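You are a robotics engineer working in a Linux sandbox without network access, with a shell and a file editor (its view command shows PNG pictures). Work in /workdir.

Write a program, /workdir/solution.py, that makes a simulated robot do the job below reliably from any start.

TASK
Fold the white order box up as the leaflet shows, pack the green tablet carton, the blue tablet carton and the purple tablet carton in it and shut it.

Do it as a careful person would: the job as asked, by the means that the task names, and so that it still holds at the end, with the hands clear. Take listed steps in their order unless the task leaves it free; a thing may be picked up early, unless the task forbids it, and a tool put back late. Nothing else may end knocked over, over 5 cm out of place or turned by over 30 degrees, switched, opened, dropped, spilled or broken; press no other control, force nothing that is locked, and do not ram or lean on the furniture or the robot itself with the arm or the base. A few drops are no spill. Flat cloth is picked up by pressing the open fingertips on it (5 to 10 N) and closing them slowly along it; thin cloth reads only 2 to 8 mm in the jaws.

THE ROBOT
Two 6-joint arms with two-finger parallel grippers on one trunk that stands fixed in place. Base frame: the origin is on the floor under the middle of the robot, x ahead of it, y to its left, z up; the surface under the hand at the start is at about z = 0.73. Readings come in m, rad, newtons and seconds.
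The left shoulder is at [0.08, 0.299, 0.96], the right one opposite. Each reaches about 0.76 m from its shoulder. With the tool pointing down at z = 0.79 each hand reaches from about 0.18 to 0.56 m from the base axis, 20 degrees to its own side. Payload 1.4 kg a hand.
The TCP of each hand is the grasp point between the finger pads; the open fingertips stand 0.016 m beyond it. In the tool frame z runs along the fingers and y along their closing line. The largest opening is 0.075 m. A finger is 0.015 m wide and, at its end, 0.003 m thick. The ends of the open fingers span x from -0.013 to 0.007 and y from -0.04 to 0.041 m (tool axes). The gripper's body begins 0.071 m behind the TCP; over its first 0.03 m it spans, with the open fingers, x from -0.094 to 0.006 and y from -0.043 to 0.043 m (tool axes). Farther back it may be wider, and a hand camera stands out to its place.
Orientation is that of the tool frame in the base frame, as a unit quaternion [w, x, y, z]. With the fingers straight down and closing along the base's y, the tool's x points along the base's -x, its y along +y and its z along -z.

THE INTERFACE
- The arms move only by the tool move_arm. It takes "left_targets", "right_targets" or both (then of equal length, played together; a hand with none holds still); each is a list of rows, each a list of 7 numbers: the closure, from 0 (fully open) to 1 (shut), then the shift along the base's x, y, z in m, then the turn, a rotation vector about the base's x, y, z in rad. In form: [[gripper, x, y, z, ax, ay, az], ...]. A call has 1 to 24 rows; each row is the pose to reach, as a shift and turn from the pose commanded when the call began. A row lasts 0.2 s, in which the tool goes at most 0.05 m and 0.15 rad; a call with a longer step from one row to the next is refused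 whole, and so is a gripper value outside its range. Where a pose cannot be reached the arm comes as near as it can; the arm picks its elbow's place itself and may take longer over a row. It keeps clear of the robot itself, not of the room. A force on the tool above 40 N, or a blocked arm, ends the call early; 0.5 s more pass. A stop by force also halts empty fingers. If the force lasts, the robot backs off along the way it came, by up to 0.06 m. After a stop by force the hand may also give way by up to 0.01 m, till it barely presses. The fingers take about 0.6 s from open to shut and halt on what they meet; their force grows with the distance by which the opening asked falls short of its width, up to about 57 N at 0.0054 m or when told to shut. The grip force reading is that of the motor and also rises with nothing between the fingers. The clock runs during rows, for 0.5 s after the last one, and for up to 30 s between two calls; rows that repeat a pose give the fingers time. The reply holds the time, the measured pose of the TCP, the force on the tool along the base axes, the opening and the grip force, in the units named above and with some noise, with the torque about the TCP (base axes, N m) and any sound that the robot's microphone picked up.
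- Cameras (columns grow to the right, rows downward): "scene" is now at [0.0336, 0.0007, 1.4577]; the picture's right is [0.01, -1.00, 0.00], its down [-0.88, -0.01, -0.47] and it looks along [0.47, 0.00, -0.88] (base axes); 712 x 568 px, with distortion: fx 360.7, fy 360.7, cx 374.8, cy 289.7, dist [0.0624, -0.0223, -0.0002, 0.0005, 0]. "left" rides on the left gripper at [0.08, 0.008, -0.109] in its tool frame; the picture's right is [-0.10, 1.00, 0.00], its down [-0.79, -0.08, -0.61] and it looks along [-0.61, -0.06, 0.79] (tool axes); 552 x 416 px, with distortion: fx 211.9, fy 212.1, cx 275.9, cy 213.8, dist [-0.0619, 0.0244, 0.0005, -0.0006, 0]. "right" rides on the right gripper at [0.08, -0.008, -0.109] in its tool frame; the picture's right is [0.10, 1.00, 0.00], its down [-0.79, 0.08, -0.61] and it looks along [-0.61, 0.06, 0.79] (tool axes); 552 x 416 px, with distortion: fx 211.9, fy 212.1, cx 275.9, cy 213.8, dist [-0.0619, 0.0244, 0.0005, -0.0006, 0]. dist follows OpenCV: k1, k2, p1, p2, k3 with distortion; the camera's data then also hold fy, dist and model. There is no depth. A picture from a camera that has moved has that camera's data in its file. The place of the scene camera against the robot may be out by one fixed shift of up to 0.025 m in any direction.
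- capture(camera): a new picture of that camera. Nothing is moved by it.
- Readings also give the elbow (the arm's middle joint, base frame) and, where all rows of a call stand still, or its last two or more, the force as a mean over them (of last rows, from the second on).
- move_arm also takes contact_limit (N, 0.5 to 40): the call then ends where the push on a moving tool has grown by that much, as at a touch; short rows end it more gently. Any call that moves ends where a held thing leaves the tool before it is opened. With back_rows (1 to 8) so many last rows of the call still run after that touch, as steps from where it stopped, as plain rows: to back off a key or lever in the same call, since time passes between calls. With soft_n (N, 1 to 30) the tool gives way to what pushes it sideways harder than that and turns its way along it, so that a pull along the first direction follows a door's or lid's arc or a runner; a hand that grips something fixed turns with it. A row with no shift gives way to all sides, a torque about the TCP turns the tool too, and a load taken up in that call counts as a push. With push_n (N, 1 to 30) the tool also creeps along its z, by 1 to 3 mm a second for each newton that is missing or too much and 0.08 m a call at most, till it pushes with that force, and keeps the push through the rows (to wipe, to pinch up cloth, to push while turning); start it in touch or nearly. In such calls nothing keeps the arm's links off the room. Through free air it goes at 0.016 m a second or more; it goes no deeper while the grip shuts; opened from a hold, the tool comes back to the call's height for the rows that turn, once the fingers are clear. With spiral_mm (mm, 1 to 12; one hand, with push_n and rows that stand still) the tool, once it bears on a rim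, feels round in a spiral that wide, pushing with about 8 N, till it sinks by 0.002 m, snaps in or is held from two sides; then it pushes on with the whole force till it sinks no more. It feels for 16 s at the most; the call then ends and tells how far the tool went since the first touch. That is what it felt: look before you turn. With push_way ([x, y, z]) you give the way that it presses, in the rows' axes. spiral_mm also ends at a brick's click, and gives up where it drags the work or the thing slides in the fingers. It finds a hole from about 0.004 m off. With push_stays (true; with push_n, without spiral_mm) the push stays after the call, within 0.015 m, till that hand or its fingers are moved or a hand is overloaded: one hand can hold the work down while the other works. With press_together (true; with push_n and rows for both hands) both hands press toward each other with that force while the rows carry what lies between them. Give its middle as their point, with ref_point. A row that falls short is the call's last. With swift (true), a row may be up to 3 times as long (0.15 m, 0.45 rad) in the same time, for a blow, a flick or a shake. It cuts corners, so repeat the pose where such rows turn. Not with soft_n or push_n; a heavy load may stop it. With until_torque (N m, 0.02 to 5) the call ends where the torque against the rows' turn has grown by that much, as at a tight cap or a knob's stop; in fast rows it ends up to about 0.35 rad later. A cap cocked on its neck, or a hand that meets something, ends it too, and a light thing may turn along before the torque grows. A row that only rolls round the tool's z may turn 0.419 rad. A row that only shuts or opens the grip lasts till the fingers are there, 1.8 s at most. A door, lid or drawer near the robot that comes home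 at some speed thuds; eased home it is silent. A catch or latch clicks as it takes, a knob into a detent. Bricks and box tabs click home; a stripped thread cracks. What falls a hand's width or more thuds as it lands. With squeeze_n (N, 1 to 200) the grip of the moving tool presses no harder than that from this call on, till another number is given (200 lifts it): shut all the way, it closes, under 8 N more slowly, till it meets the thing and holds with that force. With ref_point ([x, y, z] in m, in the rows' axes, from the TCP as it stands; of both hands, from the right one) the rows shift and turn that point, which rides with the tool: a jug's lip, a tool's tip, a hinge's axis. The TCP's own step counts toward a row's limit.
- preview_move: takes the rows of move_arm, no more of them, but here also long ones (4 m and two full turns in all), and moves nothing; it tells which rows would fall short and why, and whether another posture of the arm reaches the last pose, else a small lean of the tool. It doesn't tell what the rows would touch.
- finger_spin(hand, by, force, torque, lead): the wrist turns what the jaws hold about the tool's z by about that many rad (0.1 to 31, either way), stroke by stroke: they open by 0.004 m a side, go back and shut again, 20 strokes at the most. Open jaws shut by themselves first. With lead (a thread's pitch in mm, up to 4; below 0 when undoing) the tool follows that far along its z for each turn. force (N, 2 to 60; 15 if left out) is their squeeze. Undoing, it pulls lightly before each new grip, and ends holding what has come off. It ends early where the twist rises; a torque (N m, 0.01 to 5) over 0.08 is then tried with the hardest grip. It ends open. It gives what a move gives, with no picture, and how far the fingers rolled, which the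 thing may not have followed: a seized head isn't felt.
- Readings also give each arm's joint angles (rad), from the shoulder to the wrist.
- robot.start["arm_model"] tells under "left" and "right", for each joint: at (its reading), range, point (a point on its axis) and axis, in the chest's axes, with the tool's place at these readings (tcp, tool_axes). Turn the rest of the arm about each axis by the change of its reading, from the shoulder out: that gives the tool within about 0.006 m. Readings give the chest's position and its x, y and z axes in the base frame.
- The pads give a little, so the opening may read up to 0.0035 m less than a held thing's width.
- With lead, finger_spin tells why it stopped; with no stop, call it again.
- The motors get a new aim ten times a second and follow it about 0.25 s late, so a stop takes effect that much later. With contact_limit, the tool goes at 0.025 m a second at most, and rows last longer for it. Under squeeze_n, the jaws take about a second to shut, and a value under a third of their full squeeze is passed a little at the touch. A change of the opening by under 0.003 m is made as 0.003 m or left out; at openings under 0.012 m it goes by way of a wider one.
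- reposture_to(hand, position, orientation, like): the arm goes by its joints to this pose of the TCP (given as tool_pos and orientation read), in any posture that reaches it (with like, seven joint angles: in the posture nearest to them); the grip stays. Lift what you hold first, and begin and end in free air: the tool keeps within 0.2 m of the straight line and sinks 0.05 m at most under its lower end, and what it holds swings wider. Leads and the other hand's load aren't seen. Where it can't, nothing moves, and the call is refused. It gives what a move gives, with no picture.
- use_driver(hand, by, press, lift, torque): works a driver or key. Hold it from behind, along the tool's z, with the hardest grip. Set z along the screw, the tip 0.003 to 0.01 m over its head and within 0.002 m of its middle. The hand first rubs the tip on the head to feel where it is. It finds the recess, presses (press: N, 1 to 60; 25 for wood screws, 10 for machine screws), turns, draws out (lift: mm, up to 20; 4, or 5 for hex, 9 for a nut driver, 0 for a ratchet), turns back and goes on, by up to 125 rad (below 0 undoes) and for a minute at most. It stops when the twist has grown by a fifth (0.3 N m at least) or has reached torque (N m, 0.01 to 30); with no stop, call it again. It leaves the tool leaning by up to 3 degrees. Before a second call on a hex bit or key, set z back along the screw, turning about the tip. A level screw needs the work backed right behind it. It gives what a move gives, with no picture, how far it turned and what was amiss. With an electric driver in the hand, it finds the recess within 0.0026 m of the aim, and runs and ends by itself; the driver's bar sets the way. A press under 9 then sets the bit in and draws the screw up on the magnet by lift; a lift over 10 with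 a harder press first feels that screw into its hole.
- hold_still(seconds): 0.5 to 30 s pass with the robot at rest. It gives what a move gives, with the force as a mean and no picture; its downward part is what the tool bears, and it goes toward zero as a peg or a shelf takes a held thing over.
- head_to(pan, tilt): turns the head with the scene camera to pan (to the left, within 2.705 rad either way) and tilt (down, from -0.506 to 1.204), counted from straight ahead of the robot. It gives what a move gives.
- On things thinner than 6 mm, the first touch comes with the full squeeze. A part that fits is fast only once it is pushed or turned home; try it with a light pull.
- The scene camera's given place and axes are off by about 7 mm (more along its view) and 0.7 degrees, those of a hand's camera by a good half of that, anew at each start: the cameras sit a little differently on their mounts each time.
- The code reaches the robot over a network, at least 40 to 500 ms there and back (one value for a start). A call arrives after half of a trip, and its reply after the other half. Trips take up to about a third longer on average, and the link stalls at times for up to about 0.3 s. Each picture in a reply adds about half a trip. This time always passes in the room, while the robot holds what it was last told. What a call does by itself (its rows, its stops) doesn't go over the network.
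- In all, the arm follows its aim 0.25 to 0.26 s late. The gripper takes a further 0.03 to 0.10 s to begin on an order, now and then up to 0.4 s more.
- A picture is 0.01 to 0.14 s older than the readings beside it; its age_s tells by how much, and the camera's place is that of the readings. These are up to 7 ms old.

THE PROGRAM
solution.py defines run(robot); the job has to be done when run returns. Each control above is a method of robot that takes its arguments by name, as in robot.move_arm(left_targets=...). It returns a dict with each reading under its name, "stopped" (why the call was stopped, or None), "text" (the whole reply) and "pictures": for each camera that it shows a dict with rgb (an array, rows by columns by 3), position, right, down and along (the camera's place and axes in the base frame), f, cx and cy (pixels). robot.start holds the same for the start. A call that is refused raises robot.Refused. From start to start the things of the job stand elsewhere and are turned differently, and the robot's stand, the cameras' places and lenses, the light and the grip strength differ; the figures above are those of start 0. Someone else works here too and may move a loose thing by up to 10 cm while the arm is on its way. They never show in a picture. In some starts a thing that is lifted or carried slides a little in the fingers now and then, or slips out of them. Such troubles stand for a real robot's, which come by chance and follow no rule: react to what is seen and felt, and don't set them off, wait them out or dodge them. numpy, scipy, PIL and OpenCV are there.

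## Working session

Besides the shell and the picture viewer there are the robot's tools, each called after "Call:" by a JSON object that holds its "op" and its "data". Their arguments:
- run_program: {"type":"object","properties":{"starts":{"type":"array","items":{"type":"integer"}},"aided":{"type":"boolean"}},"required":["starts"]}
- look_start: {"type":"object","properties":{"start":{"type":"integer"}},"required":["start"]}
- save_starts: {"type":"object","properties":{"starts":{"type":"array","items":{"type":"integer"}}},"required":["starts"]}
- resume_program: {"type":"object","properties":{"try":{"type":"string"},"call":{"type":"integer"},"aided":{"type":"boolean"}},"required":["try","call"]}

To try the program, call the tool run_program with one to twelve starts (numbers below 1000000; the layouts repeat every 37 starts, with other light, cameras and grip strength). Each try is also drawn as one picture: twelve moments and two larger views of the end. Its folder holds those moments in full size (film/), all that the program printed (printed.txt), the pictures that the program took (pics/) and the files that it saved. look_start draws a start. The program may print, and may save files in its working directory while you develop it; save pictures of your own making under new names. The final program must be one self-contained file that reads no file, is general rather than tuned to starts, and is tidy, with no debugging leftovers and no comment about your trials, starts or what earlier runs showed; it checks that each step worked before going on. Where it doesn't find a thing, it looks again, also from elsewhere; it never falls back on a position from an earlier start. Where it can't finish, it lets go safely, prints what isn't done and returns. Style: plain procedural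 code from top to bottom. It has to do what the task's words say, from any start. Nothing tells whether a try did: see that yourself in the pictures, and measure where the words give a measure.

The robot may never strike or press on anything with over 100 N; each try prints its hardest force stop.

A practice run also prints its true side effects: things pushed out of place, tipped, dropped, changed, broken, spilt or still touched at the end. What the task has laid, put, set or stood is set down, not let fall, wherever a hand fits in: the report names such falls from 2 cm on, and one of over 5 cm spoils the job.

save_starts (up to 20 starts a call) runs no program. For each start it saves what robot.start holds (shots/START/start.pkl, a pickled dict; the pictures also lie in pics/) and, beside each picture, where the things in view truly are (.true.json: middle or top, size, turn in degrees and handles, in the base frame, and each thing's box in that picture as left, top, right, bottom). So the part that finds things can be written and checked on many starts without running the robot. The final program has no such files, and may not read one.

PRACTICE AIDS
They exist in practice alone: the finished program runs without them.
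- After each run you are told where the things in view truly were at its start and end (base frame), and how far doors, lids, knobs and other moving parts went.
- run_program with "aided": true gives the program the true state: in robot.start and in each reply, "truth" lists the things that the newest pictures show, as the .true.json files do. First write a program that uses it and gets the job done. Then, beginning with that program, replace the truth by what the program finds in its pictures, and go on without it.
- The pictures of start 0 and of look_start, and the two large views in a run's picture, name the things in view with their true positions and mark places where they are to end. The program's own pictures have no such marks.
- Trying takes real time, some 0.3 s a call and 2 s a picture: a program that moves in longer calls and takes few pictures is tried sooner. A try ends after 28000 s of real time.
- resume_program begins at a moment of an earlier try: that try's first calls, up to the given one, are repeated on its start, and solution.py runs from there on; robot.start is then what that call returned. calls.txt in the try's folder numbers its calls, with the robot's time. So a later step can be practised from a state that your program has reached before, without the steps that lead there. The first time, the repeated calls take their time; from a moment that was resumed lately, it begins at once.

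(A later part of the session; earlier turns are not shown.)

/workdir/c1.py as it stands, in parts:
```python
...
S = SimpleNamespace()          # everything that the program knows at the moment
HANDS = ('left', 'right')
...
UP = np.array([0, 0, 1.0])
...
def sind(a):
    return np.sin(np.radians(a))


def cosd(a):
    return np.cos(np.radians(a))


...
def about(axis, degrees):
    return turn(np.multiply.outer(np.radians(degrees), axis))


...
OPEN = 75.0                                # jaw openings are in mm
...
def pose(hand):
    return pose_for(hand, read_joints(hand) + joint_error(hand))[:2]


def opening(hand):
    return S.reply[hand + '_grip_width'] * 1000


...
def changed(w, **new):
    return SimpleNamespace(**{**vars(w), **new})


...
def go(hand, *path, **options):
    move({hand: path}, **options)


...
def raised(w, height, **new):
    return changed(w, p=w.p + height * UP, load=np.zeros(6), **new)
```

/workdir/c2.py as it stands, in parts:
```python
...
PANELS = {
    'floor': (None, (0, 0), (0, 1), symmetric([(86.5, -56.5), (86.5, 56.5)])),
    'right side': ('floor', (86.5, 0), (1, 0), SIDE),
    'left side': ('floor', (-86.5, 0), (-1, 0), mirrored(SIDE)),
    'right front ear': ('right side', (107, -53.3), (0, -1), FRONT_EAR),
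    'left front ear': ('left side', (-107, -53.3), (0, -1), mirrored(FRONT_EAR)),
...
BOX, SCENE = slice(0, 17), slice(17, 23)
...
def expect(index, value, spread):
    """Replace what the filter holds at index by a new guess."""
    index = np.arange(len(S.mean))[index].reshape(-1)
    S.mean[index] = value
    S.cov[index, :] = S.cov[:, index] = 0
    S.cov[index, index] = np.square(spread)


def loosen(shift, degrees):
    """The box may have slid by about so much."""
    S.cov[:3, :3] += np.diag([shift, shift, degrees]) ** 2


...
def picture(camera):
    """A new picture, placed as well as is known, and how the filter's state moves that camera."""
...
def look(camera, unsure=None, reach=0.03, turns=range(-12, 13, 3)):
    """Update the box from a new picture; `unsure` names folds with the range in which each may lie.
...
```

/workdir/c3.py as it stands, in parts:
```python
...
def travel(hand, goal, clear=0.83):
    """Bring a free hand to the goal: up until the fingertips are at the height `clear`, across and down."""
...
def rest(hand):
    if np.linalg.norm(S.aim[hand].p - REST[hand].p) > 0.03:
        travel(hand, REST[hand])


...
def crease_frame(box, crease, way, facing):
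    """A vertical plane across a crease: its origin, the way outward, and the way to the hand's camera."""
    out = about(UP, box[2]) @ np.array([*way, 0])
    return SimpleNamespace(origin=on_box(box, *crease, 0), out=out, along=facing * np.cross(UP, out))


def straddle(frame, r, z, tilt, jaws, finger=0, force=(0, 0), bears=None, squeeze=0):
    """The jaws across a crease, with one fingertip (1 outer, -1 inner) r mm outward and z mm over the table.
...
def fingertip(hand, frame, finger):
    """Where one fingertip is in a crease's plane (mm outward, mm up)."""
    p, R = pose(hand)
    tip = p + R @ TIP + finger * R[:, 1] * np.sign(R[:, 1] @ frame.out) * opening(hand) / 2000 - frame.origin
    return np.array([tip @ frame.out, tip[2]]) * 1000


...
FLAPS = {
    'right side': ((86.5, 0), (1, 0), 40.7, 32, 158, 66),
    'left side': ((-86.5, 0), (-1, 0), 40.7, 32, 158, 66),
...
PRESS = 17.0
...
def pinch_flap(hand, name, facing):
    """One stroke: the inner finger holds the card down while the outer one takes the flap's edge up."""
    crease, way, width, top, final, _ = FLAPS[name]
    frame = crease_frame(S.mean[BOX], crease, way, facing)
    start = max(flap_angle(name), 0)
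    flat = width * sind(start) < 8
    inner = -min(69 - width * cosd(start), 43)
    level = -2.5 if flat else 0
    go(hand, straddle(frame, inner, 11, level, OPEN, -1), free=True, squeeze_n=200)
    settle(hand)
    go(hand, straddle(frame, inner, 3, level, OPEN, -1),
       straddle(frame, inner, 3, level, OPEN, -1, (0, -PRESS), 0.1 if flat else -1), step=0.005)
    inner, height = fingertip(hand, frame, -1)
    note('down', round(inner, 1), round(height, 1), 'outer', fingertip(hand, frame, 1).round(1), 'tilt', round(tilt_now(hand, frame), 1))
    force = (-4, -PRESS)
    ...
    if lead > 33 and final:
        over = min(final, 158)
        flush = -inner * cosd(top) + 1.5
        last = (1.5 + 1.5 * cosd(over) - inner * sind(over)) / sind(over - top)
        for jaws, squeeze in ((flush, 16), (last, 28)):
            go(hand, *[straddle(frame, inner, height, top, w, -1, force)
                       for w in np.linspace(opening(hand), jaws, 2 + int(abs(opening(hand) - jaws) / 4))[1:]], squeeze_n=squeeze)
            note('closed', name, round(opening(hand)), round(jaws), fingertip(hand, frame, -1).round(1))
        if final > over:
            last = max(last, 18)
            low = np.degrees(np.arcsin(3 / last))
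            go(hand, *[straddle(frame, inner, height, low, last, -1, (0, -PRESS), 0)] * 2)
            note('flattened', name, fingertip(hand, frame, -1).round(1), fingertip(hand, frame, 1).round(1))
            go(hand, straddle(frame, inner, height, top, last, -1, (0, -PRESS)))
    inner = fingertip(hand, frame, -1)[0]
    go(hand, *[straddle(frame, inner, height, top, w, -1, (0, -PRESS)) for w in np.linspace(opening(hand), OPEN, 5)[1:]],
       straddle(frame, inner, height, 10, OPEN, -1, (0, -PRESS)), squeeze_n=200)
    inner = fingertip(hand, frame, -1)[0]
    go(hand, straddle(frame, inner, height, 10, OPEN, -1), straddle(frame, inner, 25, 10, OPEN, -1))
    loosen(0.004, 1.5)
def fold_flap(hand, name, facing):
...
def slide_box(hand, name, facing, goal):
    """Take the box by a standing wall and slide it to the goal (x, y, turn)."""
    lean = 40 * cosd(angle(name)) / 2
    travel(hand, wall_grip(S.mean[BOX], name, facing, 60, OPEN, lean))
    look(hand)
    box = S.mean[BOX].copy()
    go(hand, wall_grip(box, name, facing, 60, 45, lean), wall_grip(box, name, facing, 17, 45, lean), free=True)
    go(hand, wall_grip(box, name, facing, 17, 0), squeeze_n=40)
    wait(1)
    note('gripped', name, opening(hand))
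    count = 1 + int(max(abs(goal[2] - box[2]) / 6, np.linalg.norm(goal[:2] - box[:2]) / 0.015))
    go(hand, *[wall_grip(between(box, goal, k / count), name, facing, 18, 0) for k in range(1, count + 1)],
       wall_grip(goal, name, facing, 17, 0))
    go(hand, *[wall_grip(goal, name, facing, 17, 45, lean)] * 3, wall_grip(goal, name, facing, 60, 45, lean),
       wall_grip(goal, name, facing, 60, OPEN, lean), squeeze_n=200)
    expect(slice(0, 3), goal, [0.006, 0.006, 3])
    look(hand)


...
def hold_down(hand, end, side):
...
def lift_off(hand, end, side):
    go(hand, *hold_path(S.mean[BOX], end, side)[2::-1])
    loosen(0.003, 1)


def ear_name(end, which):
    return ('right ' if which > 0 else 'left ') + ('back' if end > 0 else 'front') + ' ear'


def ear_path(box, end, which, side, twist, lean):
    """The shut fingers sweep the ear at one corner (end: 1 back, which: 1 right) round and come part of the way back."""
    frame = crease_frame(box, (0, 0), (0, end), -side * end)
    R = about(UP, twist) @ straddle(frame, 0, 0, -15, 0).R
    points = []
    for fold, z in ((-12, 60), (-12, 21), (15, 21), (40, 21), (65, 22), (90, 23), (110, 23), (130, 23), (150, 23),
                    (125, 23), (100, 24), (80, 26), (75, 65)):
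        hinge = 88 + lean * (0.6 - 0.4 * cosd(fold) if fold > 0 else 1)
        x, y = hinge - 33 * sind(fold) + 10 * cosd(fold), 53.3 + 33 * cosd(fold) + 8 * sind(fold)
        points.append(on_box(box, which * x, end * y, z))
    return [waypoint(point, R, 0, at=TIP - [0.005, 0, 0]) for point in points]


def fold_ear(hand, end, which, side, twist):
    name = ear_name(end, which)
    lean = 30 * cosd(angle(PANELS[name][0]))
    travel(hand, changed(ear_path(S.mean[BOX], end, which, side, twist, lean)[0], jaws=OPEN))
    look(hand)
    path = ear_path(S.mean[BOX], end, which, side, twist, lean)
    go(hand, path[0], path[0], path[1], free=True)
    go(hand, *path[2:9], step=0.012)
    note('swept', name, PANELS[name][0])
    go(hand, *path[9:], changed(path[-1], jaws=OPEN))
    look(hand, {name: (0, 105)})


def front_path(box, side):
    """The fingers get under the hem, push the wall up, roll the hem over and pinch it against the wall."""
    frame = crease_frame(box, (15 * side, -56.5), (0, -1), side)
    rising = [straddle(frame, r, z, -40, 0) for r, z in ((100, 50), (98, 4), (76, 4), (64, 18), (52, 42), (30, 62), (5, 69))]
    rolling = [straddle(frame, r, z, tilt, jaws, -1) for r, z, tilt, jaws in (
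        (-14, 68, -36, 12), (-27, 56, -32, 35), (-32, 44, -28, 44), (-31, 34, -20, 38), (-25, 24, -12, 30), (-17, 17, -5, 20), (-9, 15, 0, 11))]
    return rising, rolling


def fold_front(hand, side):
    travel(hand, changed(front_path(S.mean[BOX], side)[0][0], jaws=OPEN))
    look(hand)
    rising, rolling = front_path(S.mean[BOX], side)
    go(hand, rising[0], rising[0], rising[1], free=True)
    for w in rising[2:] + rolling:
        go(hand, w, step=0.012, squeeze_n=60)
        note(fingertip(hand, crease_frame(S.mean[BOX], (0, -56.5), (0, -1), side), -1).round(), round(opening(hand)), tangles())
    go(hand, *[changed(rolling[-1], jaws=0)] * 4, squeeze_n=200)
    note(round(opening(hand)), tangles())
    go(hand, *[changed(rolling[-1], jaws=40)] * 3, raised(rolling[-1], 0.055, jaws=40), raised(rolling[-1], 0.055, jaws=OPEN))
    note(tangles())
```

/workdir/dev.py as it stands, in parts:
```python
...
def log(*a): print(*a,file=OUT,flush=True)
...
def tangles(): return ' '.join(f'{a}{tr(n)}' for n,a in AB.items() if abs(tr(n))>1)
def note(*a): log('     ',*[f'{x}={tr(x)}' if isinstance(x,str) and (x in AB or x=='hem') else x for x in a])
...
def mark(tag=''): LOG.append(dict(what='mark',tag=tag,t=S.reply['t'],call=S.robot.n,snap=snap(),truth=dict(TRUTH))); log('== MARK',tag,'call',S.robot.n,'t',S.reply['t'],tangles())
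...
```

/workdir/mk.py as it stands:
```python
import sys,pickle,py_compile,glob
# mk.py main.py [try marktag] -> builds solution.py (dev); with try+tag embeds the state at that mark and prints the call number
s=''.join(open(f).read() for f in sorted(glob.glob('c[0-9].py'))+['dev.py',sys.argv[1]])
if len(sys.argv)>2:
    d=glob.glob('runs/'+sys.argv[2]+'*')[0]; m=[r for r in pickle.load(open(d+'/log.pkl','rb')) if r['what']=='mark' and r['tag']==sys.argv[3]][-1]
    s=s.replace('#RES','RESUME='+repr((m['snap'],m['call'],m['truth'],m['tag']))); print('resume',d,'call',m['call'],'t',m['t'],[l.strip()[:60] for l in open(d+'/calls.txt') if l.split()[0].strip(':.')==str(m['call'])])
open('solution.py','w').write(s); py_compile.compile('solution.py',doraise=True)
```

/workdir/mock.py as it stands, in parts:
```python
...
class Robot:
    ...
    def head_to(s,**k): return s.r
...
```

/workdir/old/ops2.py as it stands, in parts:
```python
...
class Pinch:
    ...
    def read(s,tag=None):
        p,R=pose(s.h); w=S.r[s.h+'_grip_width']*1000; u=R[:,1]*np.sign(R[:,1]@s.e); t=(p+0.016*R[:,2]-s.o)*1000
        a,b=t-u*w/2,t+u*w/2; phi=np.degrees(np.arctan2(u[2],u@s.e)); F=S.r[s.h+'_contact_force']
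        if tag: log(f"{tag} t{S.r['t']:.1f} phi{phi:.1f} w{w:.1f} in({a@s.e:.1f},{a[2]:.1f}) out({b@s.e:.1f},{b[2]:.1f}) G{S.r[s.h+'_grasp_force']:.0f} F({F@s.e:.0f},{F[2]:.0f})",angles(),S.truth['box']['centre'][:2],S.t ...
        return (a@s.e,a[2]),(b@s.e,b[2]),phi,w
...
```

```bash
cd /workdir && cut -c1-230 runs/028_start4/log.txt
```

```text
  look 129 l q0.88 [  0.366   0.086 -91.515] err [ 2.  1. -1.] Rs71 Ls78/71
      gripped right side=90 2.1
  look 137 l q0.88 [   0.389    0.003 -178.521] err [-1. -1. -1.] Rs71 Ls77/71
== MARK slid call 137 t 198.2 Rs71 Ls71
  look 140 l q0.85 [   0.391    0.004 -178.579] err [ 1. -0. -1.] Rs72 Ls77/71
      down -28.1 0.4 outer [46.  -2.8] tilt -2.4
      tilted hem=44 56 61 [-22.2   0.9]
  look 150 l q0.86 [   0.392    0.005 -178.782] err [ 2. -1. -1.] Rs72 Ls77/71 wt3/7 iw2
      down -25.4 -0.6 outer [49.3 -3.4] tilt -2.1
      tilted hem=49 52 59 [-17.   -0.5]
  look 159 l q0.86 [   0.391    0.008 -178.865] err [ 1. -0.  0.] Rs73 Ls77/71 wt6/10 iw3/0
      down -26.6 -0.9 outer [48.  -3.6] tilt -2.0
      tilted hem=52 52 59 [-22.4  -0.3]
  look 169 l q0.85 [   0.392    0.006 -179.411] err [ 2. -1. -0.] Rs73 Ls77/71 wt7/12 iw4
      down -25.7 -0.9 outer [49.1 -3.7] tilt -2.1
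      tilted hem=54 50 58 [-17.8  -0.1]
  look 179 l q0.85 [   0.392    0.007 -179.584] err [ 2. -1. -1.] Rs73 Ls76/71 wt9/14 iw5/1
      down -29.0 -1.0 outer [45.5 -1. ] tilt 0.0
      tilted hem=61 60 62 [-32.9   0.3]
  look 189 l q0.86 [   0.391    0.007 -179.661] err [ 1. -1. -1.] Rs73 Ls76/71 wt12/18 iw7/2
== MARK hem call 189 t 268.7 Rs70 Ls71 wt18 iw2
  look 192 l q0.88 [   0.392    0.007 -179.455] err [ 2. -1. -0.] Rs72 Ls76/71 wt12/18 iw7/2
  look 197 r q0.79 [   0.393    0.006 -179.091] err [ 3. -2. -0.] Rs72 Ls76/71 wt12/18 iw7/2
      swept right back ear=16 right side=99
  look 202 r q0.82 [   0.392    0.006 -179.152] err [ 1. -2. -0.] Rs72 Ls76/71 Rbe2 wt13/18 iw7/2
  look 205 r q0.80 [   0.394    0.007 -178.75 ] err [ 3. -1.  0.] Rs72 Ls74 Rbe2 wt13/18 iw6/2
      swept left back ear=127 left side=59
  look 210 r q0.77 [   0.395    0.007 -178.842] err [ 5. -1.  0.] Rs72 Ls73/56 Rbe2 Lbe60 wt14/18 iw6/2
== MARK back ears call 212 t 306.6 Rs71 Ls56 Rbe2 Lbe63 wt18 iw2
  look 215 r q0.83 [   0.395    0.009 -179.029] err [ 5.  1. -0.] Rs72 Ls73/56 Rbe2 Lbe60/63 wt14/18 iw6/2
  look 220 l q0.75 [   0.394    0.008 -179.191] err [ 4.  0. -0.] Rs72 Ls73/56 Rbe2 Lbe60/63 wt14/18 iw7/2
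      swept right front ear=-1 right side=124
  look 225 l q0.87 [   0.393    0.009 -179.25 ] err [ 2.  1. -0.] Rs72 Ls73/56 Rbe2 Lbe60/63 wt14 iw6/2
  look 228 l q0.72 [   0.395    0.009 -178.986] err [4. 1. 0.] Rs72 Ls68/56 Rbe2 Lbe60 wt13 iw7/2
      swept left front ear=-1 left side=55
  look 233 l q0.83 [   0.395    0.009 -179.015] err [ 4.  0. -0.] Rs72 Ls68/55 Lfe-3 Rbe2 Lbe60 wt13/16 iw7/2
== MARK front ears call 233 t 338.4 Rs71 Ls55 Lbe63 wt16 iw2
  look 236 l q0.83 [   0.394    0.01  -179.052] err [ 3.  1. -0.] Rs72 Ls67/55 Lfe-3 Rbe2 Lbe60 wt13/16 iw7/2
      [77.  0.] 0 Rs71 Ls55 Lbe63 wt16 iw2
      [72. 11.] 0 Rs71 Ls55 Lbe63 fw2 wt24 iw5
      [61. 27.] 0 Rs71 Ls55 Lbe63 fw3 wt40 iw11
      [49. 43.] 0 Rs71 Ls55 Lbe63 fw3 wt57 iw13 bw3
      [ 9. 63.] 0 Rs71 Ls56 Lbe60 wt37 iw2
      [-16.  70.] 12 Rs71 Ls56 Lbe60 wt37 iw2
      [-29.  58.] 35 Rs71 Ls57 Lbe60 wt37 iw2
      [-35.  46.] 44 Rs71 Ls57 Lbe60 wt37 iw2
      [-37.  39.] 38 Rs71 Ls57 Lbe60 wt37 iw2
      [-30.  27.] 30 Rs71 Ls57 Lbe60 wt37 iw2
      [-22.  19.] 20 Rs71 Ls57 Lbe60 wt37 iw2
      [-12.  17.] 11 Rs71 Ls57 Lbe60 wt37 iw2
      0 Rs71 Ls57 Lbe60 wt37 iw2
      Rs71 Ls57 Lbe60 wt37 iw2
  look 253 l q0.84 [   0.394    0.009 -179.048] err [ 3.  0. -0.] Rs72 Ls67/57 Lfe-3 Lbe60 wt11/37 iw9/2
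== MARK front call 254 t 363.9 Rs71 Ls57 Lbe60 wt37 iw2
  look 258 s q0.78 [   0.395    0.007 -179.573] err [ 5. -1. -1.] Rs72 Ls67/57 Lfe-3 Lbe60 wt11/37 iw9/2
END 372.5 Rs71 Ls57 Lbe60 wt37 iw2
```

View /workdir/runs/028_start4/film.png

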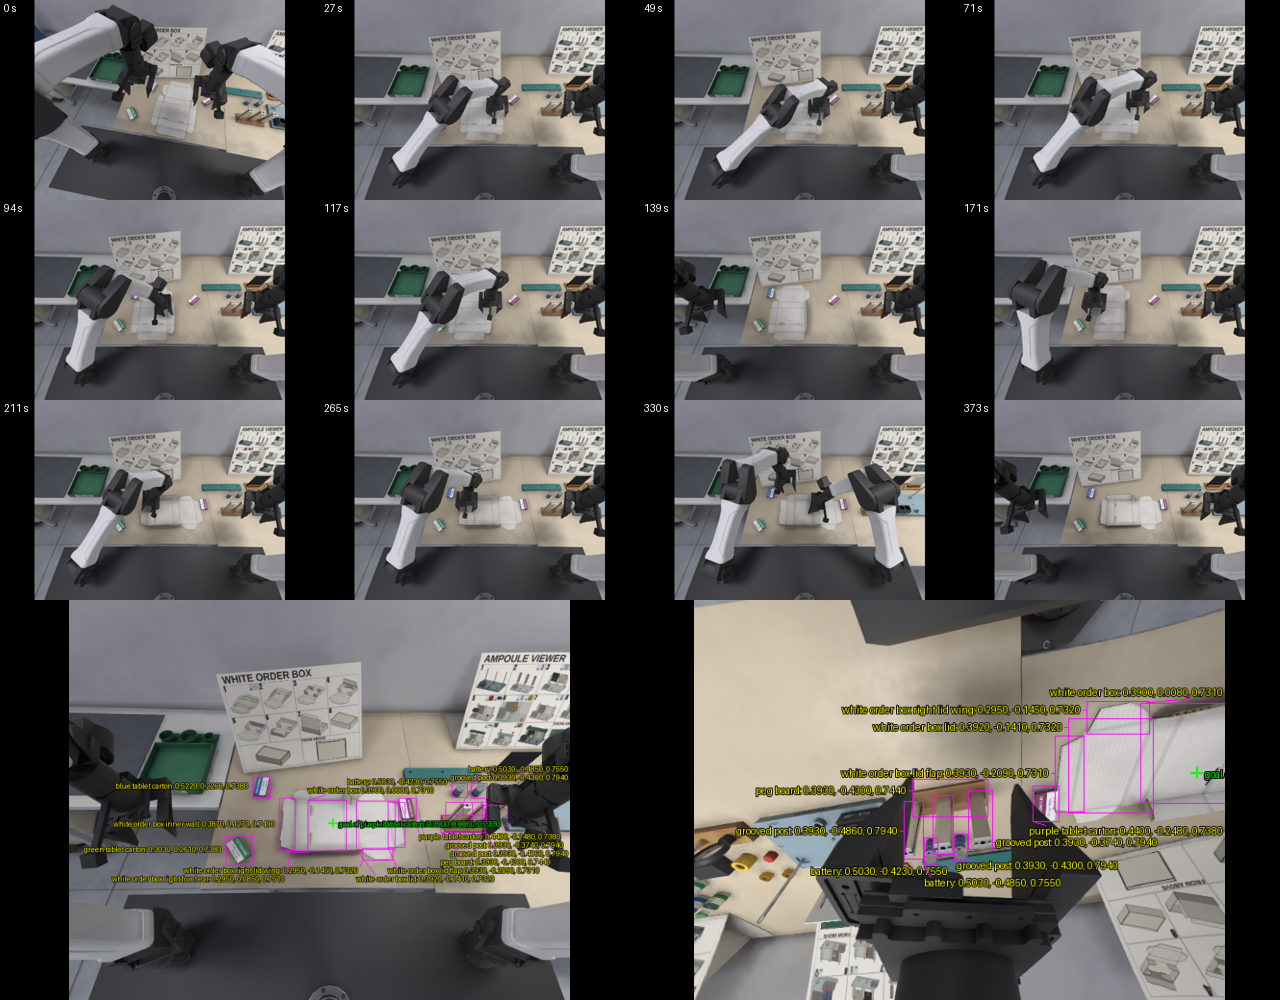

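```bash
cd /workdir
python3 - <<'E'
s=open('c3.py').read()
a=s.index('def ear_name'); b=s.index('def front_path')
s=s[:a]+'''def ear_name(end, which):
    return ('right ' if which > 0 else 'left ') + ('back' if end > 0 else 'front') + ' ear'


def ear_pose(box, end, which, fold, z=3, press=0, wide=0):
    """One fingertip is the pivot on the flat card while the other is behind the ear (end: 1 back, which: 1 right)."""
    pivot = np.array([which * 35, end * 83])
    behind = 1.5 + 4 * (fold > 60) + wide
    push = np.array([which * (86.5 - 34 * sind(fold) + behind * cosd(fold)), end * (53.3 + 34 * cosd(fold) + behind * sind(fold))])
    span = np.linalg.norm(push - pivot)
    way = about(UP, which * end * np.degrees(np.arcsin(6 / span)))[:2, :2] @ (push - pivot) / span
    frame = crease_frame(box, pivot, way, -which * end)
    return straddle(frame, 0, z, 5 if fold < 20 else 3, min(np.sqrt(span ** 2 - 36), OPEN), -1, (0, -press))


def fold_ear(hand, end, which):
    name = ear_name(end, which)
    travel(hand, ear_pose(S.mean[BOX], end, which, 0, 55, wide=25))
    look(hand)
    box = S.mean[BOX]
    go(hand, ear_pose(box, end, which, 0, 55, wide=25), ear_pose(box, end, which, 0, 11, wide=25), free=True)
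    go(hand, ear_pose(box, end, which, 0, wide=25), ear_pose(box, end, which, 0, 3, 14, wide=25), step=0.005)
    for fold in (0, 30, 60, 90, 120, 140, 160):
        go(hand, ear_pose(box, end, which, fold - 15, 3, 14), ear_pose(box, end, which, fold, 3, 14), step=0.005, swing=0.06)
        note(fold, name, PANELS[name][0], round(opening(hand)))
    go(hand, *[ear_pose(box, end, which, fold, 3, 14) for fold in (140, 120, 100, 80)], ear_pose(box, end, which, 70),
       ear_pose(box, end, which, 70, 55), ear_pose(box, end, which, 0, 55, wide=25))
    loosen(0.003, 1.5)
    look(hand, {name: (0, 105)})


'''+s[b:]
open('c3.py','w').write(s)
E
cat > m2.py <<'E'
def main(tag):
    if tag in(None,'hem'):
        if not tag:
            for h in HANDS: rest(h)
            expect(slice(0,3),[.4,0,0],[.3,.3,180]); look('scene',reach=.25,turns=range(-180,180,4)); S.mean[3:5]=70; S.mean[:3]=.39,0,-180
        slide_box('left','right side',-1,np.array([.37,.09,-180]))
        for which in(1,-1): fold_ear('left',1,which)
        rest('left'); mark('back ears'); tag='back ears'
    if tag=='back ears':
        slide_box('right','right side',1,np.array([.37,-.07,-180]))
        for which in(1,-1): fold_ear('right',-1,which)
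        mark('front ears'); tag='front ears'
    if tag=='front ears':
        slide_box('right','right side',1,np.array([.39,0,-180]))
        hold_down('right',1,1); mark('held'); tag='held'
    if tag=='held':
        fold_front('left',1); look('left'); lift_off('right',1,1); mark('front')
        rest('right'); rest('left'); look('scene')
E
python3 mk.py m2.py && python3 mock.py 4 && grep MOCK /tmp/mock/log.txt | head -5; python3 mk.py m2.py 028_start4 'hem'
```

```text
mock ok 0 warnings 85 calls 171 s
resume runs/028_start4 call 189 t 268.7 ['189 268.7 s capture']
```

Call:
{"op": "resume_program", "data": {"try": "028_start4", "call": 189, "aided": true}}

```text
start 4: the program ran to its end; ended at 457 s after 122 calls; force stops 0; side effects: none; picture: runs/029_start4/film.png
truly, at the start (base frame, m): white order box middle [0.359, 0.01, 0.731], turned -93.0 degrees; green tablet carton middle [0.303, 0.261, 0.738], turned -142.0 degrees; white order box inside top [0.361, 0.01, 0.733], turned -93.0 degrees; blue tablet carton middle [0.516, 0.186, 0.738], turned -15.0 degrees; purple tablet carton middle [0.472, -0.189, 0.738], turned 132.0 degrees; white order box right front ear middle [0.275, -0.093, 0.731], turned to -0.0 degrees (shut 90.0, open 0.0); white order box right side middle [0.354, -0.097, 0.731], turned to 0.0 degrees (shut 90.0, open 0.0); white order box right back ear middle [0.43, -0.1, 0.731], turned to 0.0 degrees (shut 90.0, open 0.0); white order box front wall middle [0.282, 0.014, 0.731], turned to -0.0 degrees (shut 90.0, open 0.0); white order box wall top middle [0.258, 0.015, 0.731], turned to -0.0 degrees (shut 90.0, open 0.0); white order box inner wall middle [0.234, 0.016, 0.731], turned to 0.0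 degrees (shut 90.0, open 0.0); white order box back wall middle [0.436, 0.006, 0.731], turned to -0.0 degrees (shut 90.0, open 0.0); white order box left front ear middle [0.286, 0.121, 0.731], turned to -0.0 degrees (shut 90.0, open 0.0); white order box left side middle [0.364, 0.117, 0.731], turned to 0.0 degrees (shut 90.0, open 0.0); white order box right lid wing middle [0.506, -0.094, 0.731], turned to 0.0 degrees (shut 90.0, open 0.0); white order box lid middle [0.508, 0.003, 0.731], turned to -0.0 degrees (shut 90.0, open 0.0)
truly, at the end (base frame, m): white order box middle [0.385, -0.049, 0.731], turned -179.0 degrees; green tablet carton middle [0.302, 0.263, 0.738], turned -144.0 degrees; white order box inside top [0.385, -0.051, 0.733], turned -179.0 degrees; blue tablet carton middle [0.522, 0.226, 0.738], turned -4.0 degrees; purple tablet carton middle [0.465, -0.309, 0.738], turned -136.0 degrees; grooved post middle [0.393, -0.374, 0.794], turned -90.0 degrees; grooved post middle [0.393, -0.43, 0.794], turned -90.0 degrees; grooved post middle [0.393, -0.486, 0.794], turned -90.0 degrees; peg board middle [0.393, -0.43, 0.744], turned -90.0 degrees; white order box lid flap middle [0.389, -0.266, 0.732], turned to -0.0 degrees (shut 90.0, open 0.0); white order box right lid wing middle [0.291, -0.202, 0.732], turned to 0.4 degrees (shut 90.0, open 0.0); white order box lid middle [0.387, -0.198, 0.732], turned to 0.0 degrees (shut 90.0, open 0.0); battery middle [0.503, -0.423, 0.755], turned -90.0 degrees; battery middle [0.503, -0.485, 0.755], turned -90.0 degrees; white order box right back ear middle [0.31, -0.105, 0.761], turned to 87.2 degrees (shut 90.0, open 0.0); white order box back wall middle [0.386, -0.126, 0.732], turned to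 0.1 degrees (shut 90.0, open 0.0)
truly, parts that move: white order box right front ear turns from 90 (shut) to 0 (open) degrees: -0 at the start, -0 to 162.1 on the way, 85.2 at the end; white order box right side turns from 90 (shut) to 0 (open) degrees: 0 at the start, 0 to 90.3 on the way, 60.6 at the end; white order box right back ear turns from 90 (shut) to 0 (open) degrees: 0 at the start, 0 to 170.6 on the way, 87.2 at the end; white order box front wall turns from 90 (shut) to 0 (open) degrees: -0 at the start, -0.2 to 107.9 on the way, 73.1 at the end; white order box wall top turns from 90 (shut) to 0 (open) degrees: -0 at the start, -0 to 57.8 on the way, 32.4 at the end; white order box inner wall turns from 90 (shut) to 0 (open) degrees: 0 at the start, -0.3 to 15.7 on the way, 4 at the end; white order box back wall turns from 90 (shut) to 0 (open) degrees: -0 at the start, -0.5 to 0.3 on the way, 0.1 at the end; white order box left front ear turns from 90 (shut) to 0 (open) degrees: -0 at the start, -0.8 to 172 on the way, 89.7 at the end
```

```bash
cd /workdir && cut -c1-200 runs/029_start4/log.txt
```

```text
  look 192 l q0.88 [   0.391    0.007 -179.751] err [ 1. -1. -1.] Rs72 Ls76/71 wt12/18 iw7/2
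      gripped right side=89 2.1
  look 199 l q0.87 [   0.369    0.086 -180.038] err [-0. -0. -0.] Rs72 Ls75/71 wt12/18 iw7/2
  look 202 l q0.87 [   0.37     0.084 -179.999] err [ 1. -2.  0.] Rs72 Ls75/71 wt12/18 iw7/2
      0 right back ear=11 right side=80 52
      30 right back ear=29 right side=88 35
      60 right back ear=57 right side=85 25
      90 right back ear=90 right side=85 29
      120 right back ear=121 right side=74 45
      140 right back ear=147 right side=60 58
      160 right back ear=171 right side=53 69
  look 214 l q0.80 [   0.368    0.082 -182.245] err [ 2. -3. -0.] Rs72/55 Ls74/71 Rbe86 wt12/18 iw7/2
  look 217 l q0.76 [   0.37     0.082 -182.308] err [ 4. -3. -0.] Rs72/55 Ls73 Rbe87 wt12/18 iw7/2
      0 left back ear=12 left side=81 53
      30 left back ear=29 left side=91 35
      60 left back ear=59 left side=85 25
      90 left back ear=90 left side=84 29
      120 left back ear=121 left side=74 45
      140 left back ear=148 left side=62 57
      160 left back ear=171 left side=54 69
  look 229 l q0.69 [   0.373    0.083 -181.235] err [ 2. -4. -0.] Rs72/55 Ls73/55 Rbe87 Lbe86 wt12/18 iw7/2
== MARK back ears call 230 t 334.3 Rs55 Ls55 Rbe88 Lbe87 wt18 iw2
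  look 234 r q0.63 [   0.373    0.083 -181.339] err [ 2. -4. -0.] Rs70/55 Ls73/55 Rbe88 Lbe88 wt11/18 iw7/2
      gripped right side=86 2.2
  look 241 r q0.79 [   0.38    -0.063 -179.501] err [ 7. -5.  0.] Rs71 Ls73/55 Rbe88 Lbe88 wt11/18 iw8/2
  look 244 r q0.85 [   0.381   -0.062 -179.691] err [ 8. -4.  0.] Rs72 Ls71/55 Rbe88 Lbe88 wt11/18 iw8/2
      0 right front ear=12 right side=82 53
      30 right front ear=30 right side=90 36
      60 right front ear=59 right side=85 24
      90 right front ear=90 right side=84 29
      120 right front ear=120 right side=75 46
      140 right front ear=138 right side=62 57
      160 right front ear=162 right side=55 68
  look 256 r q0.77 [   0.377   -0.06  -177.749] err [ 8. -4.  0.] Rs72/55 Ls71/56 Rfe77/82 Rbe88 Lbe88 wt10/18 iw9/2
  look 259 r q0.69 [   0.38    -0.059 -177.922] err [11. -3.  0.] Rs71/55 Ls71/56 Rfe77/82 Rbe88 Lbe88 wt10/18 iw9/2
      0 left front ear=8 left side=77 53
      30 left front ear=20 left side=91 36
      60 left front ear=53 left side=88 24
      90 left front ear=91 left side=88 29
      120 left front ear=126 left side=71 45
      140 left front ear=162 left side=59 57
      160 left front ear=172 left side=43 68
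  look 271 r q0.68 [   0.383   -0.061 -177.485] err [12.  1.  1.] Rs71/55 Ls71/55 Rfe77/82 Lfe94/90 Rbe88 Lbe88 wt10/16 iw9/2
== MARK front ears call 271 t 399.1 Rs55 Ls55 Rfe82 Lfe90 Rbe87 Lbe86 wt16 iw2
  look 274 r q0.66 [   0.382   -0.062 -177.485] err [11.  0.  1.] Rs70/55 Ls71/55 Rfe77/82 Lfe94/90 Rbe89 Lbe87 wt10/16 iw9/2
      gripped right side=89 2.1
  look 281 r q0.75 [   0.392   -0.001 -179.693] err [10. -1.  0.] Rs71 Ls70/55 Rfe77/82 Lfe94/89 Rbe89 Lbe87 wt10/16 iw10/2
  look 284 r q0.77 [   0.392   -0.002 -179.875] err [10. -2.  0.] Rs72 Ls70/56 Rfe77/82 Lfe94/89 Rbe89 Lbe87 wt10/16 iw10/2
== MARK held call 286 t 423.1 Rs71 Ls56 Rfe82 Lfe89 Rbe87 Lbe86 wt16 iw2
  look 289 l q0.79 [   0.387    0.001 -179.937] err [5. 1. 0.] Rs72 Ls70/56 Rfe77/82 Lfe94/89 Rbe89 Lbe87 wt11/16 iw10/2
      [79.  2.] 0 Rs71 Ls56 Rfe82 Lfe89 Rbe87 Lbe86 wt16 iw2
      [74. 12.] 0 Rs71 Ls56 Rfe82 Lfe89 Rbe87 Lbe86 wt26 iw5
      [60. 35.] 0 Rs71 Ls56 Rfe82 Lfe89 Rbe87 Lbe86 fw11 wt38 iw10
      [40. 54.] 0 Rs71 Ls56 Rfe82 Lfe89 Rbe87 Lbe86 fw30 wt41 iw11
      [12. 62.] 0 Rs71 Ls56 Rfe82 Lfe89 Rbe87 Lbe86 fw62 wt35 iw9
      [-11.  67.] 12 Rs70 Ls56 Rfe86 Lfe92 Rbe87 Lbe86 fw82 wt32 iw8
      [-30.  67.] 35 Rs71 Ls58 Rfe107 Lfe111 Rbe87 Lbe86 fw95 wt33 iw8
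      [-39.  59.] 44 Rs71 Ls61 Rfe117 Lfe122 Rbe87 Lbe86 fw98 wt43 iw12
      [-43.  53.] 38 Rs69 Ls66 Rfe140 Lfe134 Rbe87 Lbe86 fw103 wt46 iw13
      [-41.  47.] 30 Rs67 Ls68 Rfe144 Lfe144 Rbe87 Lbe86 fw104 wt51 iw13
      [-36.  43.] 21 Rs66 Ls66 Rfe150 Lfe149 Rbe87 Lbe86 fw107 wt56 iw11
      [-30.  42.] 11 Rs64 Ls64 Rfe150 Lfe150 Rbe87 Lbe86 fw108 wt58 iw9
      0 Rs63 Ls63 Rfe148 Lfe148 Rbe87 Lbe86 fw108 wt56 iw8
      Rs60 Ls60 Rfe118 Lfe118 Rbe87 Lbe86 fw99 wt36 iw4
  look 306 l q0.41 [   0.387    0.001 -179.937] err [5. 1. 0.] Rs72/60 Ls70/60 Rfe77/118 Lfe94/118 Rbe89 Lbe87 fw0/99 wt11/36 iw10/4
== MARK front call 307 t 448.3 Rs60 Ls60 Rfe115 Lfe115 Rbe87 Lbe86 fw97 wt36 iw5
  look 311 s q0.19 [   0.387    0.001 -179.937] err [ 2. 50. -1.] Rs72/61 Ls70/61 Rfe77/85 Lfe94/90 Rbe89 Lbe87 fw0/73 wt11/32 iw10/4
END 457.0 Rs61 Ls61 Rfe85 Lfe90 Rbe87 Lbe86 fw73 wt32 iw4
```

```bash
cd /workdir
cat > an.py <<'E'
import pickle,numpy as np,sys
exec(open('c1.py').read())
np.set_printoptions(precision=1,suppress=True,linewidth=200)
d,h,a,b=sys.argv[1],sys.argv[2],int(sys.argv[3]),int(sys.argv[4])
L=pickle.load(open(f'runs/{d}/log.pkl','rb'))
for r in L:
    if r['what']=='move_arm' and a<=r['call']<=b: print(r['call'],np.array(r[h+'_tool_pos'])*1000,'F',np.array(r[h+'_contact_force']),'T',np.array(r[h+'_ft_torque'])*100,round(r[h+'_grip_width']*1000),r[h+'_grasp_force'],[r['tr'][k] for k in sys.argv[5].split(',')])
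E
python3 an.py 029_start4 left 290 304 'front wall,wall top,inner wall'; ls runs/029_start4/pics | tail -4
```

```text
290 [363.5 165.9 745.5] F [-0.6 -0.4  0.6] T [ 0.  5. -4.] 0 39.8 [0, 16, 2]
291 [365.8 146.4 744.7] F [ 1.1  1.5 -1.4] T [-1.  0. -4.] 0 39.9 [0, 16, 2]
292 [365.7 141.5 755.5] F [-0.2  3.5 -1. ] T [-5. -2. -5.] 0 39.3 [1, 26, 5]
293 [366.  126.9 777.9] F [-0.1  3.8 -1.2] T [ 0. -5. -3.] 0 38.8 [11, 38, 10]
294 [366.  107.3 796.9] F [-0.6  2.6 -0.2] T [ 4. -3. -4.] 0 39.1 [30, 41, 11]
295 [369.   80.2 804.7] F [ 0.   3.3 -0.8] T [ 1.  5. -7.] 0 39.2 [62, 35, 9]
296 [368.1  61.8 806.5] F [-1.5  2.4  0.5] T [-5. -5. -3.] 12 0.0 [82, 32, 8]
297 [367.7  51.4 799.9] F [-2.  1.  3.] T [-8. -4. -4.] 35 0.2 [95, 33, 8]
298 [367.9  46.9 791.7] F [-1.8  1.9  4.9] T [-15.  -1.  -5.] 44 1.3 [98, 43, 12]
299 [368.4  39.9 789.9] F [-3.   1.8  5.7] T [-16.  -4.  -5.] 38 1.4 [103, 46, 13]
300 [368.4  37.9 789.1] F [-2.3  2.   6.9] T [-14.   0.  -9.] 30 0.4 [104, 51, 13]
301 [368.9  37.  788.3] F [-1.3  0.9 10.5] T [-13.  -2.  -1.] 21 2.0 [107, 56, 11]
302 [369.5  36.9 788.5] F [-2.9 -0.2 10.1] T [-12.   6.   0.] 11 0.6 [108, 58, 9]
303 [370.8  34.4 789.5] F [-2.5  0.8  9.5] T [-9.  6. -3.] 0 38.1 [108, 56, 8]
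304 [365.6  60.9 817.6] F [ 0.4  1.2 -1.8] T [-4. -1.  2.] 75 0.1 [99, 36, 4]
352_left.json
352_left.png
357_scene.json
357_scene.png
```

```bash
cd /workdir && python3 - <<'E'
s=open('c3.py').read()
a=s.index('    rising = [straddle'); b=s.index('def fold_front')
s=s[:a]+'''    return [straddle(frame, r, z, tilt, jaws, -1, force) for r, z, tilt, jaws, *force in (
        (100, 50, -40, 0, 0, 0), (98, 4, -40, 0, 0, 0), (76, 4, -40, 0, 0, 0), (66, 20, -40, 0, -2, 1), (54, 44, -38, 0, -3, 1),
        (34, 62, -36, 30, -3, 1), (12, 70, -34, 52, -3, 0), (-9, 68, -34, 55, -2, -3), (-18, 59, -36, 52, 0, -6),
        (-23, 48, -38, 46, 1, -7), (-24, 36, -30, 39, 1, -7), (-26, 26, -16, 33, 0, -6), (-19, 18, -6, 23, -1, -4), (-8.5, 15, 0, 11, -2, -2))]


'''+s[b:]
a=s.index('def fold_front')
s=s[:a]+'''def fold_front(hand, side):
    travel(hand, changed(front_path(S.mean[BOX], side)[0], jaws=OPEN))
    look(hand)
    path = front_path(S.mean[BOX], side)
    go(hand, path[0], path[0], path[1], free=True)
    for w in path[2:]:
        go(hand, w, step=0.012)
        note(fingertip(hand, crease_frame(S.mean[BOX], (0, -56.5), (0, -1), side), -1).round(), round(opening(hand)), np.round(S.reply[hand+'_contact_force']), tangles())
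    go(hand, *[changed(path[-1], jaws=0)] * 4)
    note(round(opening(hand)), tangles())
    mark('pinched')
    go(hand, *[raised(path[-1], 0, jaws=40)] * 3, raised(path[-1], 0.055, jaws=40), raised(path[-1], 0.055, jaws=OPEN))
    note(tangles())


'''
open('c3.py','w').write(s)
E
python3 mk.py m2.py && python3 mock.py 4 && grep MOCK /tmp/mock/log.txt | head -5; python3 mk.py m2.py 029_start4 'held'
```

```text
mock ok 0 warnings 85 calls 171 s
resume runs/029_start4 call 286 t 423.1 ['286 423.1 s move_arm']
```

Call:
{"op": "resume_program", "data": {"try": "029_start4", "call": 286, "aided": true}}

```text
start 4: the program ran to its end; ended at 457 s after 25 calls; force stops 0; side effects: none; picture: runs/030_start4/film.png
truly, at the start (base frame, m): white order box middle [0.359, 0.01, 0.731], turned -93.0 degrees; green tablet carton middle [0.303, 0.261, 0.738], turned -142.0 degrees; white order box inside top [0.361, 0.01, 0.733], turned -93.0 degrees; blue tablet carton middle [0.516, 0.186, 0.738], turned -15.0 degrees; purple tablet carton middle [0.472, -0.189, 0.738], turned 132.0 degrees; white order box right front ear middle [0.275, -0.093, 0.731], turned to -0.0 degrees (shut 90.0, open 0.0); white order box right side middle [0.354, -0.097, 0.731], turned to 0.0 degrees (shut 90.0, open 0.0); white order box right back ear middle [0.43, -0.1, 0.731], turned to 0.0 degrees (shut 90.0, open 0.0); white order box front wall middle [0.282, 0.014, 0.731], turned to -0.0 degrees (shut 90.0, open 0.0); white order box wall top middle [0.258, 0.015, 0.731], turned to -0.0 degrees (shut 90.0, open 0.0); white order box inner wall middle [0.234, 0.016, 0.731], turned to 0.0 degrees (shut 90.0, open 0.0); white order box back wall middle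 [0.436, 0.006, 0.731], turned to -0.0 degrees (shut 90.0, open 0.0); white order box left front ear middle [0.286, 0.121, 0.731], turned to -0.0 degrees (shut 90.0, open 0.0); white order box left side middle [0.364, 0.117, 0.731], turned to 0.0 degrees (shut 90.0, open 0.0); white order box right lid wing middle [0.506, -0.094, 0.731], turned to 0.0 degrees (shut 90.0, open 0.0); white order box lid middle [0.508, 0.003, 0.731], turned to -0.0 degrees (shut 90.0, open 0.0)
truly, at the end (base frame, m): white order box middle [0.385, -0.043, 0.731], turned -179.0 degrees; green tablet carton middle [0.302, 0.263, 0.738], turned -144.0 degrees; white order box inside top [0.385, -0.045, 0.733], turned -179.0 degrees; blue tablet carton middle [0.522, 0.226, 0.738], turned -4.0 degrees; purple tablet carton middle [0.465, -0.309, 0.738], turned -136.0 degrees; grooved post middle [0.393, -0.374, 0.794], turned -90.0 degrees; grooved post middle [0.393, -0.43, 0.794], turned -90.0 degrees; grooved post middle [0.393, -0.486, 0.794], turned -90.0 degrees; peg board middle [0.393, -0.43, 0.744], turned -90.0 degrees; white order box lid flap middle [0.389, -0.26, 0.732], turned to -0.0 degrees (shut 90.0, open 0.0); white order box right lid wing middle [0.291, -0.197, 0.732], turned to 0.4 degrees (shut 90.0, open 0.0); white order box lid middle [0.388, -0.192, 0.732], turned to 0.0 degrees (shut 90.0, open 0.0); battery middle [0.503, -0.423, 0.755], turned -90.0 degrees; battery middle [0.503, -0.485, 0.755], turned -90.0 degrees; white order box right back ear middle [0.307, -0.099, 0.762], turned to 87.1 degrees (shut 90.0, open 0.0); white order box back wall middle [0.386, -0.12, 0.731], turned to 0.0 degrees (shut 90.0, open 0.0)
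truly, parts that move: white order box right front ear turns from 90 (shut) to 0 (open) degrees: -0 at the start, -0 to 162.1 on the way, 90 at the end; white order box right side turns from 90 (shut) to 0 (open) degrees: 0 at the start, 0 to 89.6 on the way, 54.7 at the end; white order box right back ear turns from 90 (shut) to 0 (open) degrees: 0 at the start, 0 to 170.6 on the way, 87.1 at the end; white order box front wall turns from 90 (shut) to 0 (open) degrees: -0 at the start, -0.2 to 120.3 on the way, 79.2 at the end; white order box wall top turns from 90 (shut) to 0 (open) degrees: -0 at the start, -0 to 51.5 on the way, 26.2 at the end; white order box inner wall turns from 90 (shut) to 0 (open) degrees: 0 at the start, 0 to 10.5 on the way, 3.8 at the end; white order box back wall turns from 90 (shut) to 0 (open) degrees: -0 at the start, -0.5 to 0.3 on the way, 0 at the end; white order box left front ear turns from 90 (shut) to 0 (open) degrees: -0 at the start, -0.8 to 172 on the way, 89.9 at the end
```

```bash
cd /workdir && cut -c1-200 runs/030_start4/log.txt
```

```text
  look 289 l q0.79 [   0.387    0.001 -179.934] err [5. 1. 0.] Rs72 Ls70/56 Rfe77/82 Lfe94/89 Rbe89 Lbe87 wt11/16 iw10/2
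      [79.  2.] 0 [1. 1. 0.] Rs71 Ls56 Rfe82 Lfe89 Rbe87 Lbe86 wt16 iw2
      [69. 20.] 0 [ 0.  4. -1.] Rs71 Ls56 Rfe82 Lfe89 Rbe87 Lbe86 fw3 wt32 iw8
      [52. 43.] 0 [ 0.  3. -2.] Rs71 Ls56 Rfe82 Lfe89 Rbe87 Lbe86 fw18 wt39 iw10
      [28. 64.] 30 [-1.  3. -2.] Rs71 Ls56 Rfe82 Lfe89 Rbe87 Lbe86 fw48 wt35 iw9
      [ 5. 73.] 52 [ 0.  2. -1.] Rs71 Ls56 Rfe82 Lfe89 Rbe87 Lbe86 fw66 wt34 iw9
      [-13.  70.] 55 [-2.  2.  4.] Rs70 Ls56 Rfe86 Lfe91 Rbe87 Lbe86 fw80 wt36 iw9
      [-13.  55.] 52 [1. 2. 5.] Rs70 Ls57 Rfe101 Lfe105 Rbe87 Lbe86 fw91 wt34 iw8
      [-17.  47.] 46 [-0.  3.  9.] Rs69 Ls61 Rfe135 Lfe121 Rbe87 Lbe86 fw102 wt32 iw6
      [-22.  44.] 40 [-3.  3. 11.] Rs67 Ls61 Rfe151 Lfe138 Rbe87 Lbe86 fw107 wt39 iw6
      [-26.  41.] 32 [-2.  4. 13.] Rs62 Ls60 Rfe155 Lfe151 Rbe87 Lbe86 fw111 wt50 iw6
      [-30.  39.] 22 [-3.  4. 12.] Rs56 Ls56 Rfe157 Lfe157 Rbe87 Lbe86 fw116 wt52 iw6
      [-32.  38.] 11 [-3.  3. 10.] Rs51 Ls51 Rfe158 Lfe157 Rbe87 Lbe86 fw119 wt50 iw6
      0 Rs47 Ls48 Rfe154 Lfe154 Rbe87 Lbe86 fw120 wt44 iw6
== MARK pinched call 303 t 443.2 Rs47 Ls48 Rfe154 Lfe154 Rbe87 Lbe86 fw120 wt44 iw6
      Rs50 Ls51 Rfe121 Lfe121 Rbe87 Lbe86 fw105 wt28 iw4
  look 306 l q0.32 [   0.387    0.001 -179.934] err [5. 1. 0.] Rs72/50 Ls70/51 Rfe77/121 Lfe94/121 Rbe89 Lbe87 fw0/104 wt11/28 iw10/4
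== MARK front call 307 t 448.5 Rs51 Ls52 Rfe117 Lfe118 Rbe87 Lbe86 fw102 wt28 iw4
  look 311 s q0.21 [   0.387    0.001 -179.934] err [ 2. 44. -1.] Rs72/55 Ls70/55 Rfe77/90 Lfe94/90 Rbe89 Lbe87 fw0/79 wt11/26 iw10/4
END 456.9 Rs55 Ls55 Rfe90 Lfe90 Rbe87 Lbe86 fw79 wt26 iw4
```

```bash
cd /workdir
python3 - <<'E'
s=open('c3.py').read()
a=s.index('    return [straddle(frame, r, z, tilt, jaws, -1, force) for')
s=s[:a]+'''    return [straddle(frame, r, z, tilt, jaws, -1, force) for r, z, tilt, jaws, *force in (
        (100, 50, -40, 0, 0, 0), (98, 4, -40, 0, 0, 0), (76, 4, -40, 0, 0, 0), (68, 22, -40, 0, -1.5, 1), (55, 47, -38, 0, -2, 1),
        (33, 66, -36, 30, -2.2, 0.3), (14, 73, -34, 52, -2.4, 0), (-3, 72, -34, 55, -2.5, -1.4), (-15, 65, -34, 55, -2.2, -2.5),
        (-23, 54, -36, 50, -2, -3.6), (-26, 42, -34, 43, -1.5, -4.5), (-25, 31, -26, 37, -1, -4.5), (-24, 23, -15, 31, -1, -4),
        (-18, 17, -6, 22, -1.5, -3), (-8.5, 15, 0, 11, -2, -2))]


def follow(hand, path):
    """Go through the waypoints one by one, each time adding to the next what the soft arm lacked at the last."""
    offset = np.zeros(3)
    for w in path:
        go(hand, changed(w, p=w.p + offset), step=0.012)
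        note(((w.p - pose(hand)[0]) * 1000).round(), round(opening(hand)), np.round(S.reply[hand+'_contact_force']), tangles())
        offset = np.clip(offset + 0.6 * (w.p - pose(hand)[0]), -0.012, 0.012)


def fold_front(hand, side):
    travel(hand, changed(front_path(S.mean[BOX], side)[0], jaws=OPEN))
    look(hand)
    path = front_path(S.mean[BOX], side)
    go(hand, path[0], path[0], path[1], free=True)
    follow(hand, path[2:])
    go(hand, *[changed(path[-1], jaws=0)] * 4)
    note(round(opening(hand)), tangles())
    mark('pinched')
    go(hand, *[raised(path[-1], 0, jaws=40)] * 3, raised(path[-1], 0.055, jaws=40), raised(path[-1], 0.055, jaws=OPEN))
    note(tangles())


'''
s=s.replace("40.7, 32, 158, 66","40.7, 32, 180, 80")
s=s.replace("inner = -min(69 - width * cosd(start), 43)","inner = -min(69 - width * cosd(start), width + 9)")
s=s.replace("        if final > over:\n","        if -inner > width + 2:\n")
s=s.replace("(0, -PRESS), 0)] * 2)","(0, -PRESS), 0.2)] * 2)")
s=s.replace('''    count = 1 + int(max(abs(goal[2]''','''    goal = box[:3] if goal is None else goal
    count = 1 + int(max(abs(goal[2]''')
open('c3.py','w').write(s)
E
cat > m2.py <<'E'
def main(tag):
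    if not tag:
        for h in HANDS: rest(h)
        S.reply=S.robot.head_to(pan=0,tilt=1.05)
        expect(slice(0,3),[.4,0,0],[.3,.3,180]); look('scene',reach=.25,turns=range(-180,180,4))
        for h in HANDS: picture(h)
        fold_flap('left','left side',1); rest('left'); fold_flap('right','right side',-1); rest('right'); mark('sides'); tag='sides'
    if tag=='sides':
        slide_box('left','right side',-1,np.array([.37,.08,-180]))
        for which in(1,-1): fold_ear('left',1,which)
        fold_flap('left','hem',1)
        rest('left'); mark('back ears'); tag='back ears'
    if tag=='back ears':
        slide_box('right','right side',1,np.array([.37,-.07,-180]))
        for which in(1,-1): fold_ear('right',-1,which)
        mark('front ears'); tag='front ears'
    if tag=='front ears':
        slide_box('right','left side',-1,None)
        slide_box('right','right side',1,np.array([.39,0,-180]))
        hold_down('right',1,1); mark('held'); tag='held'
    if tag=='held':
        fold_front('left',1); lift_off('right',1,1); mark('front')
        rest('right'); rest('left'); look('scene')
E
python3 mk.py m2.py && python3 mock.py 4 && grep MOCK /tmp/mock/log.txt | head -5
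```

```text
mock ok 0 warnings 131 calls 263 s
```

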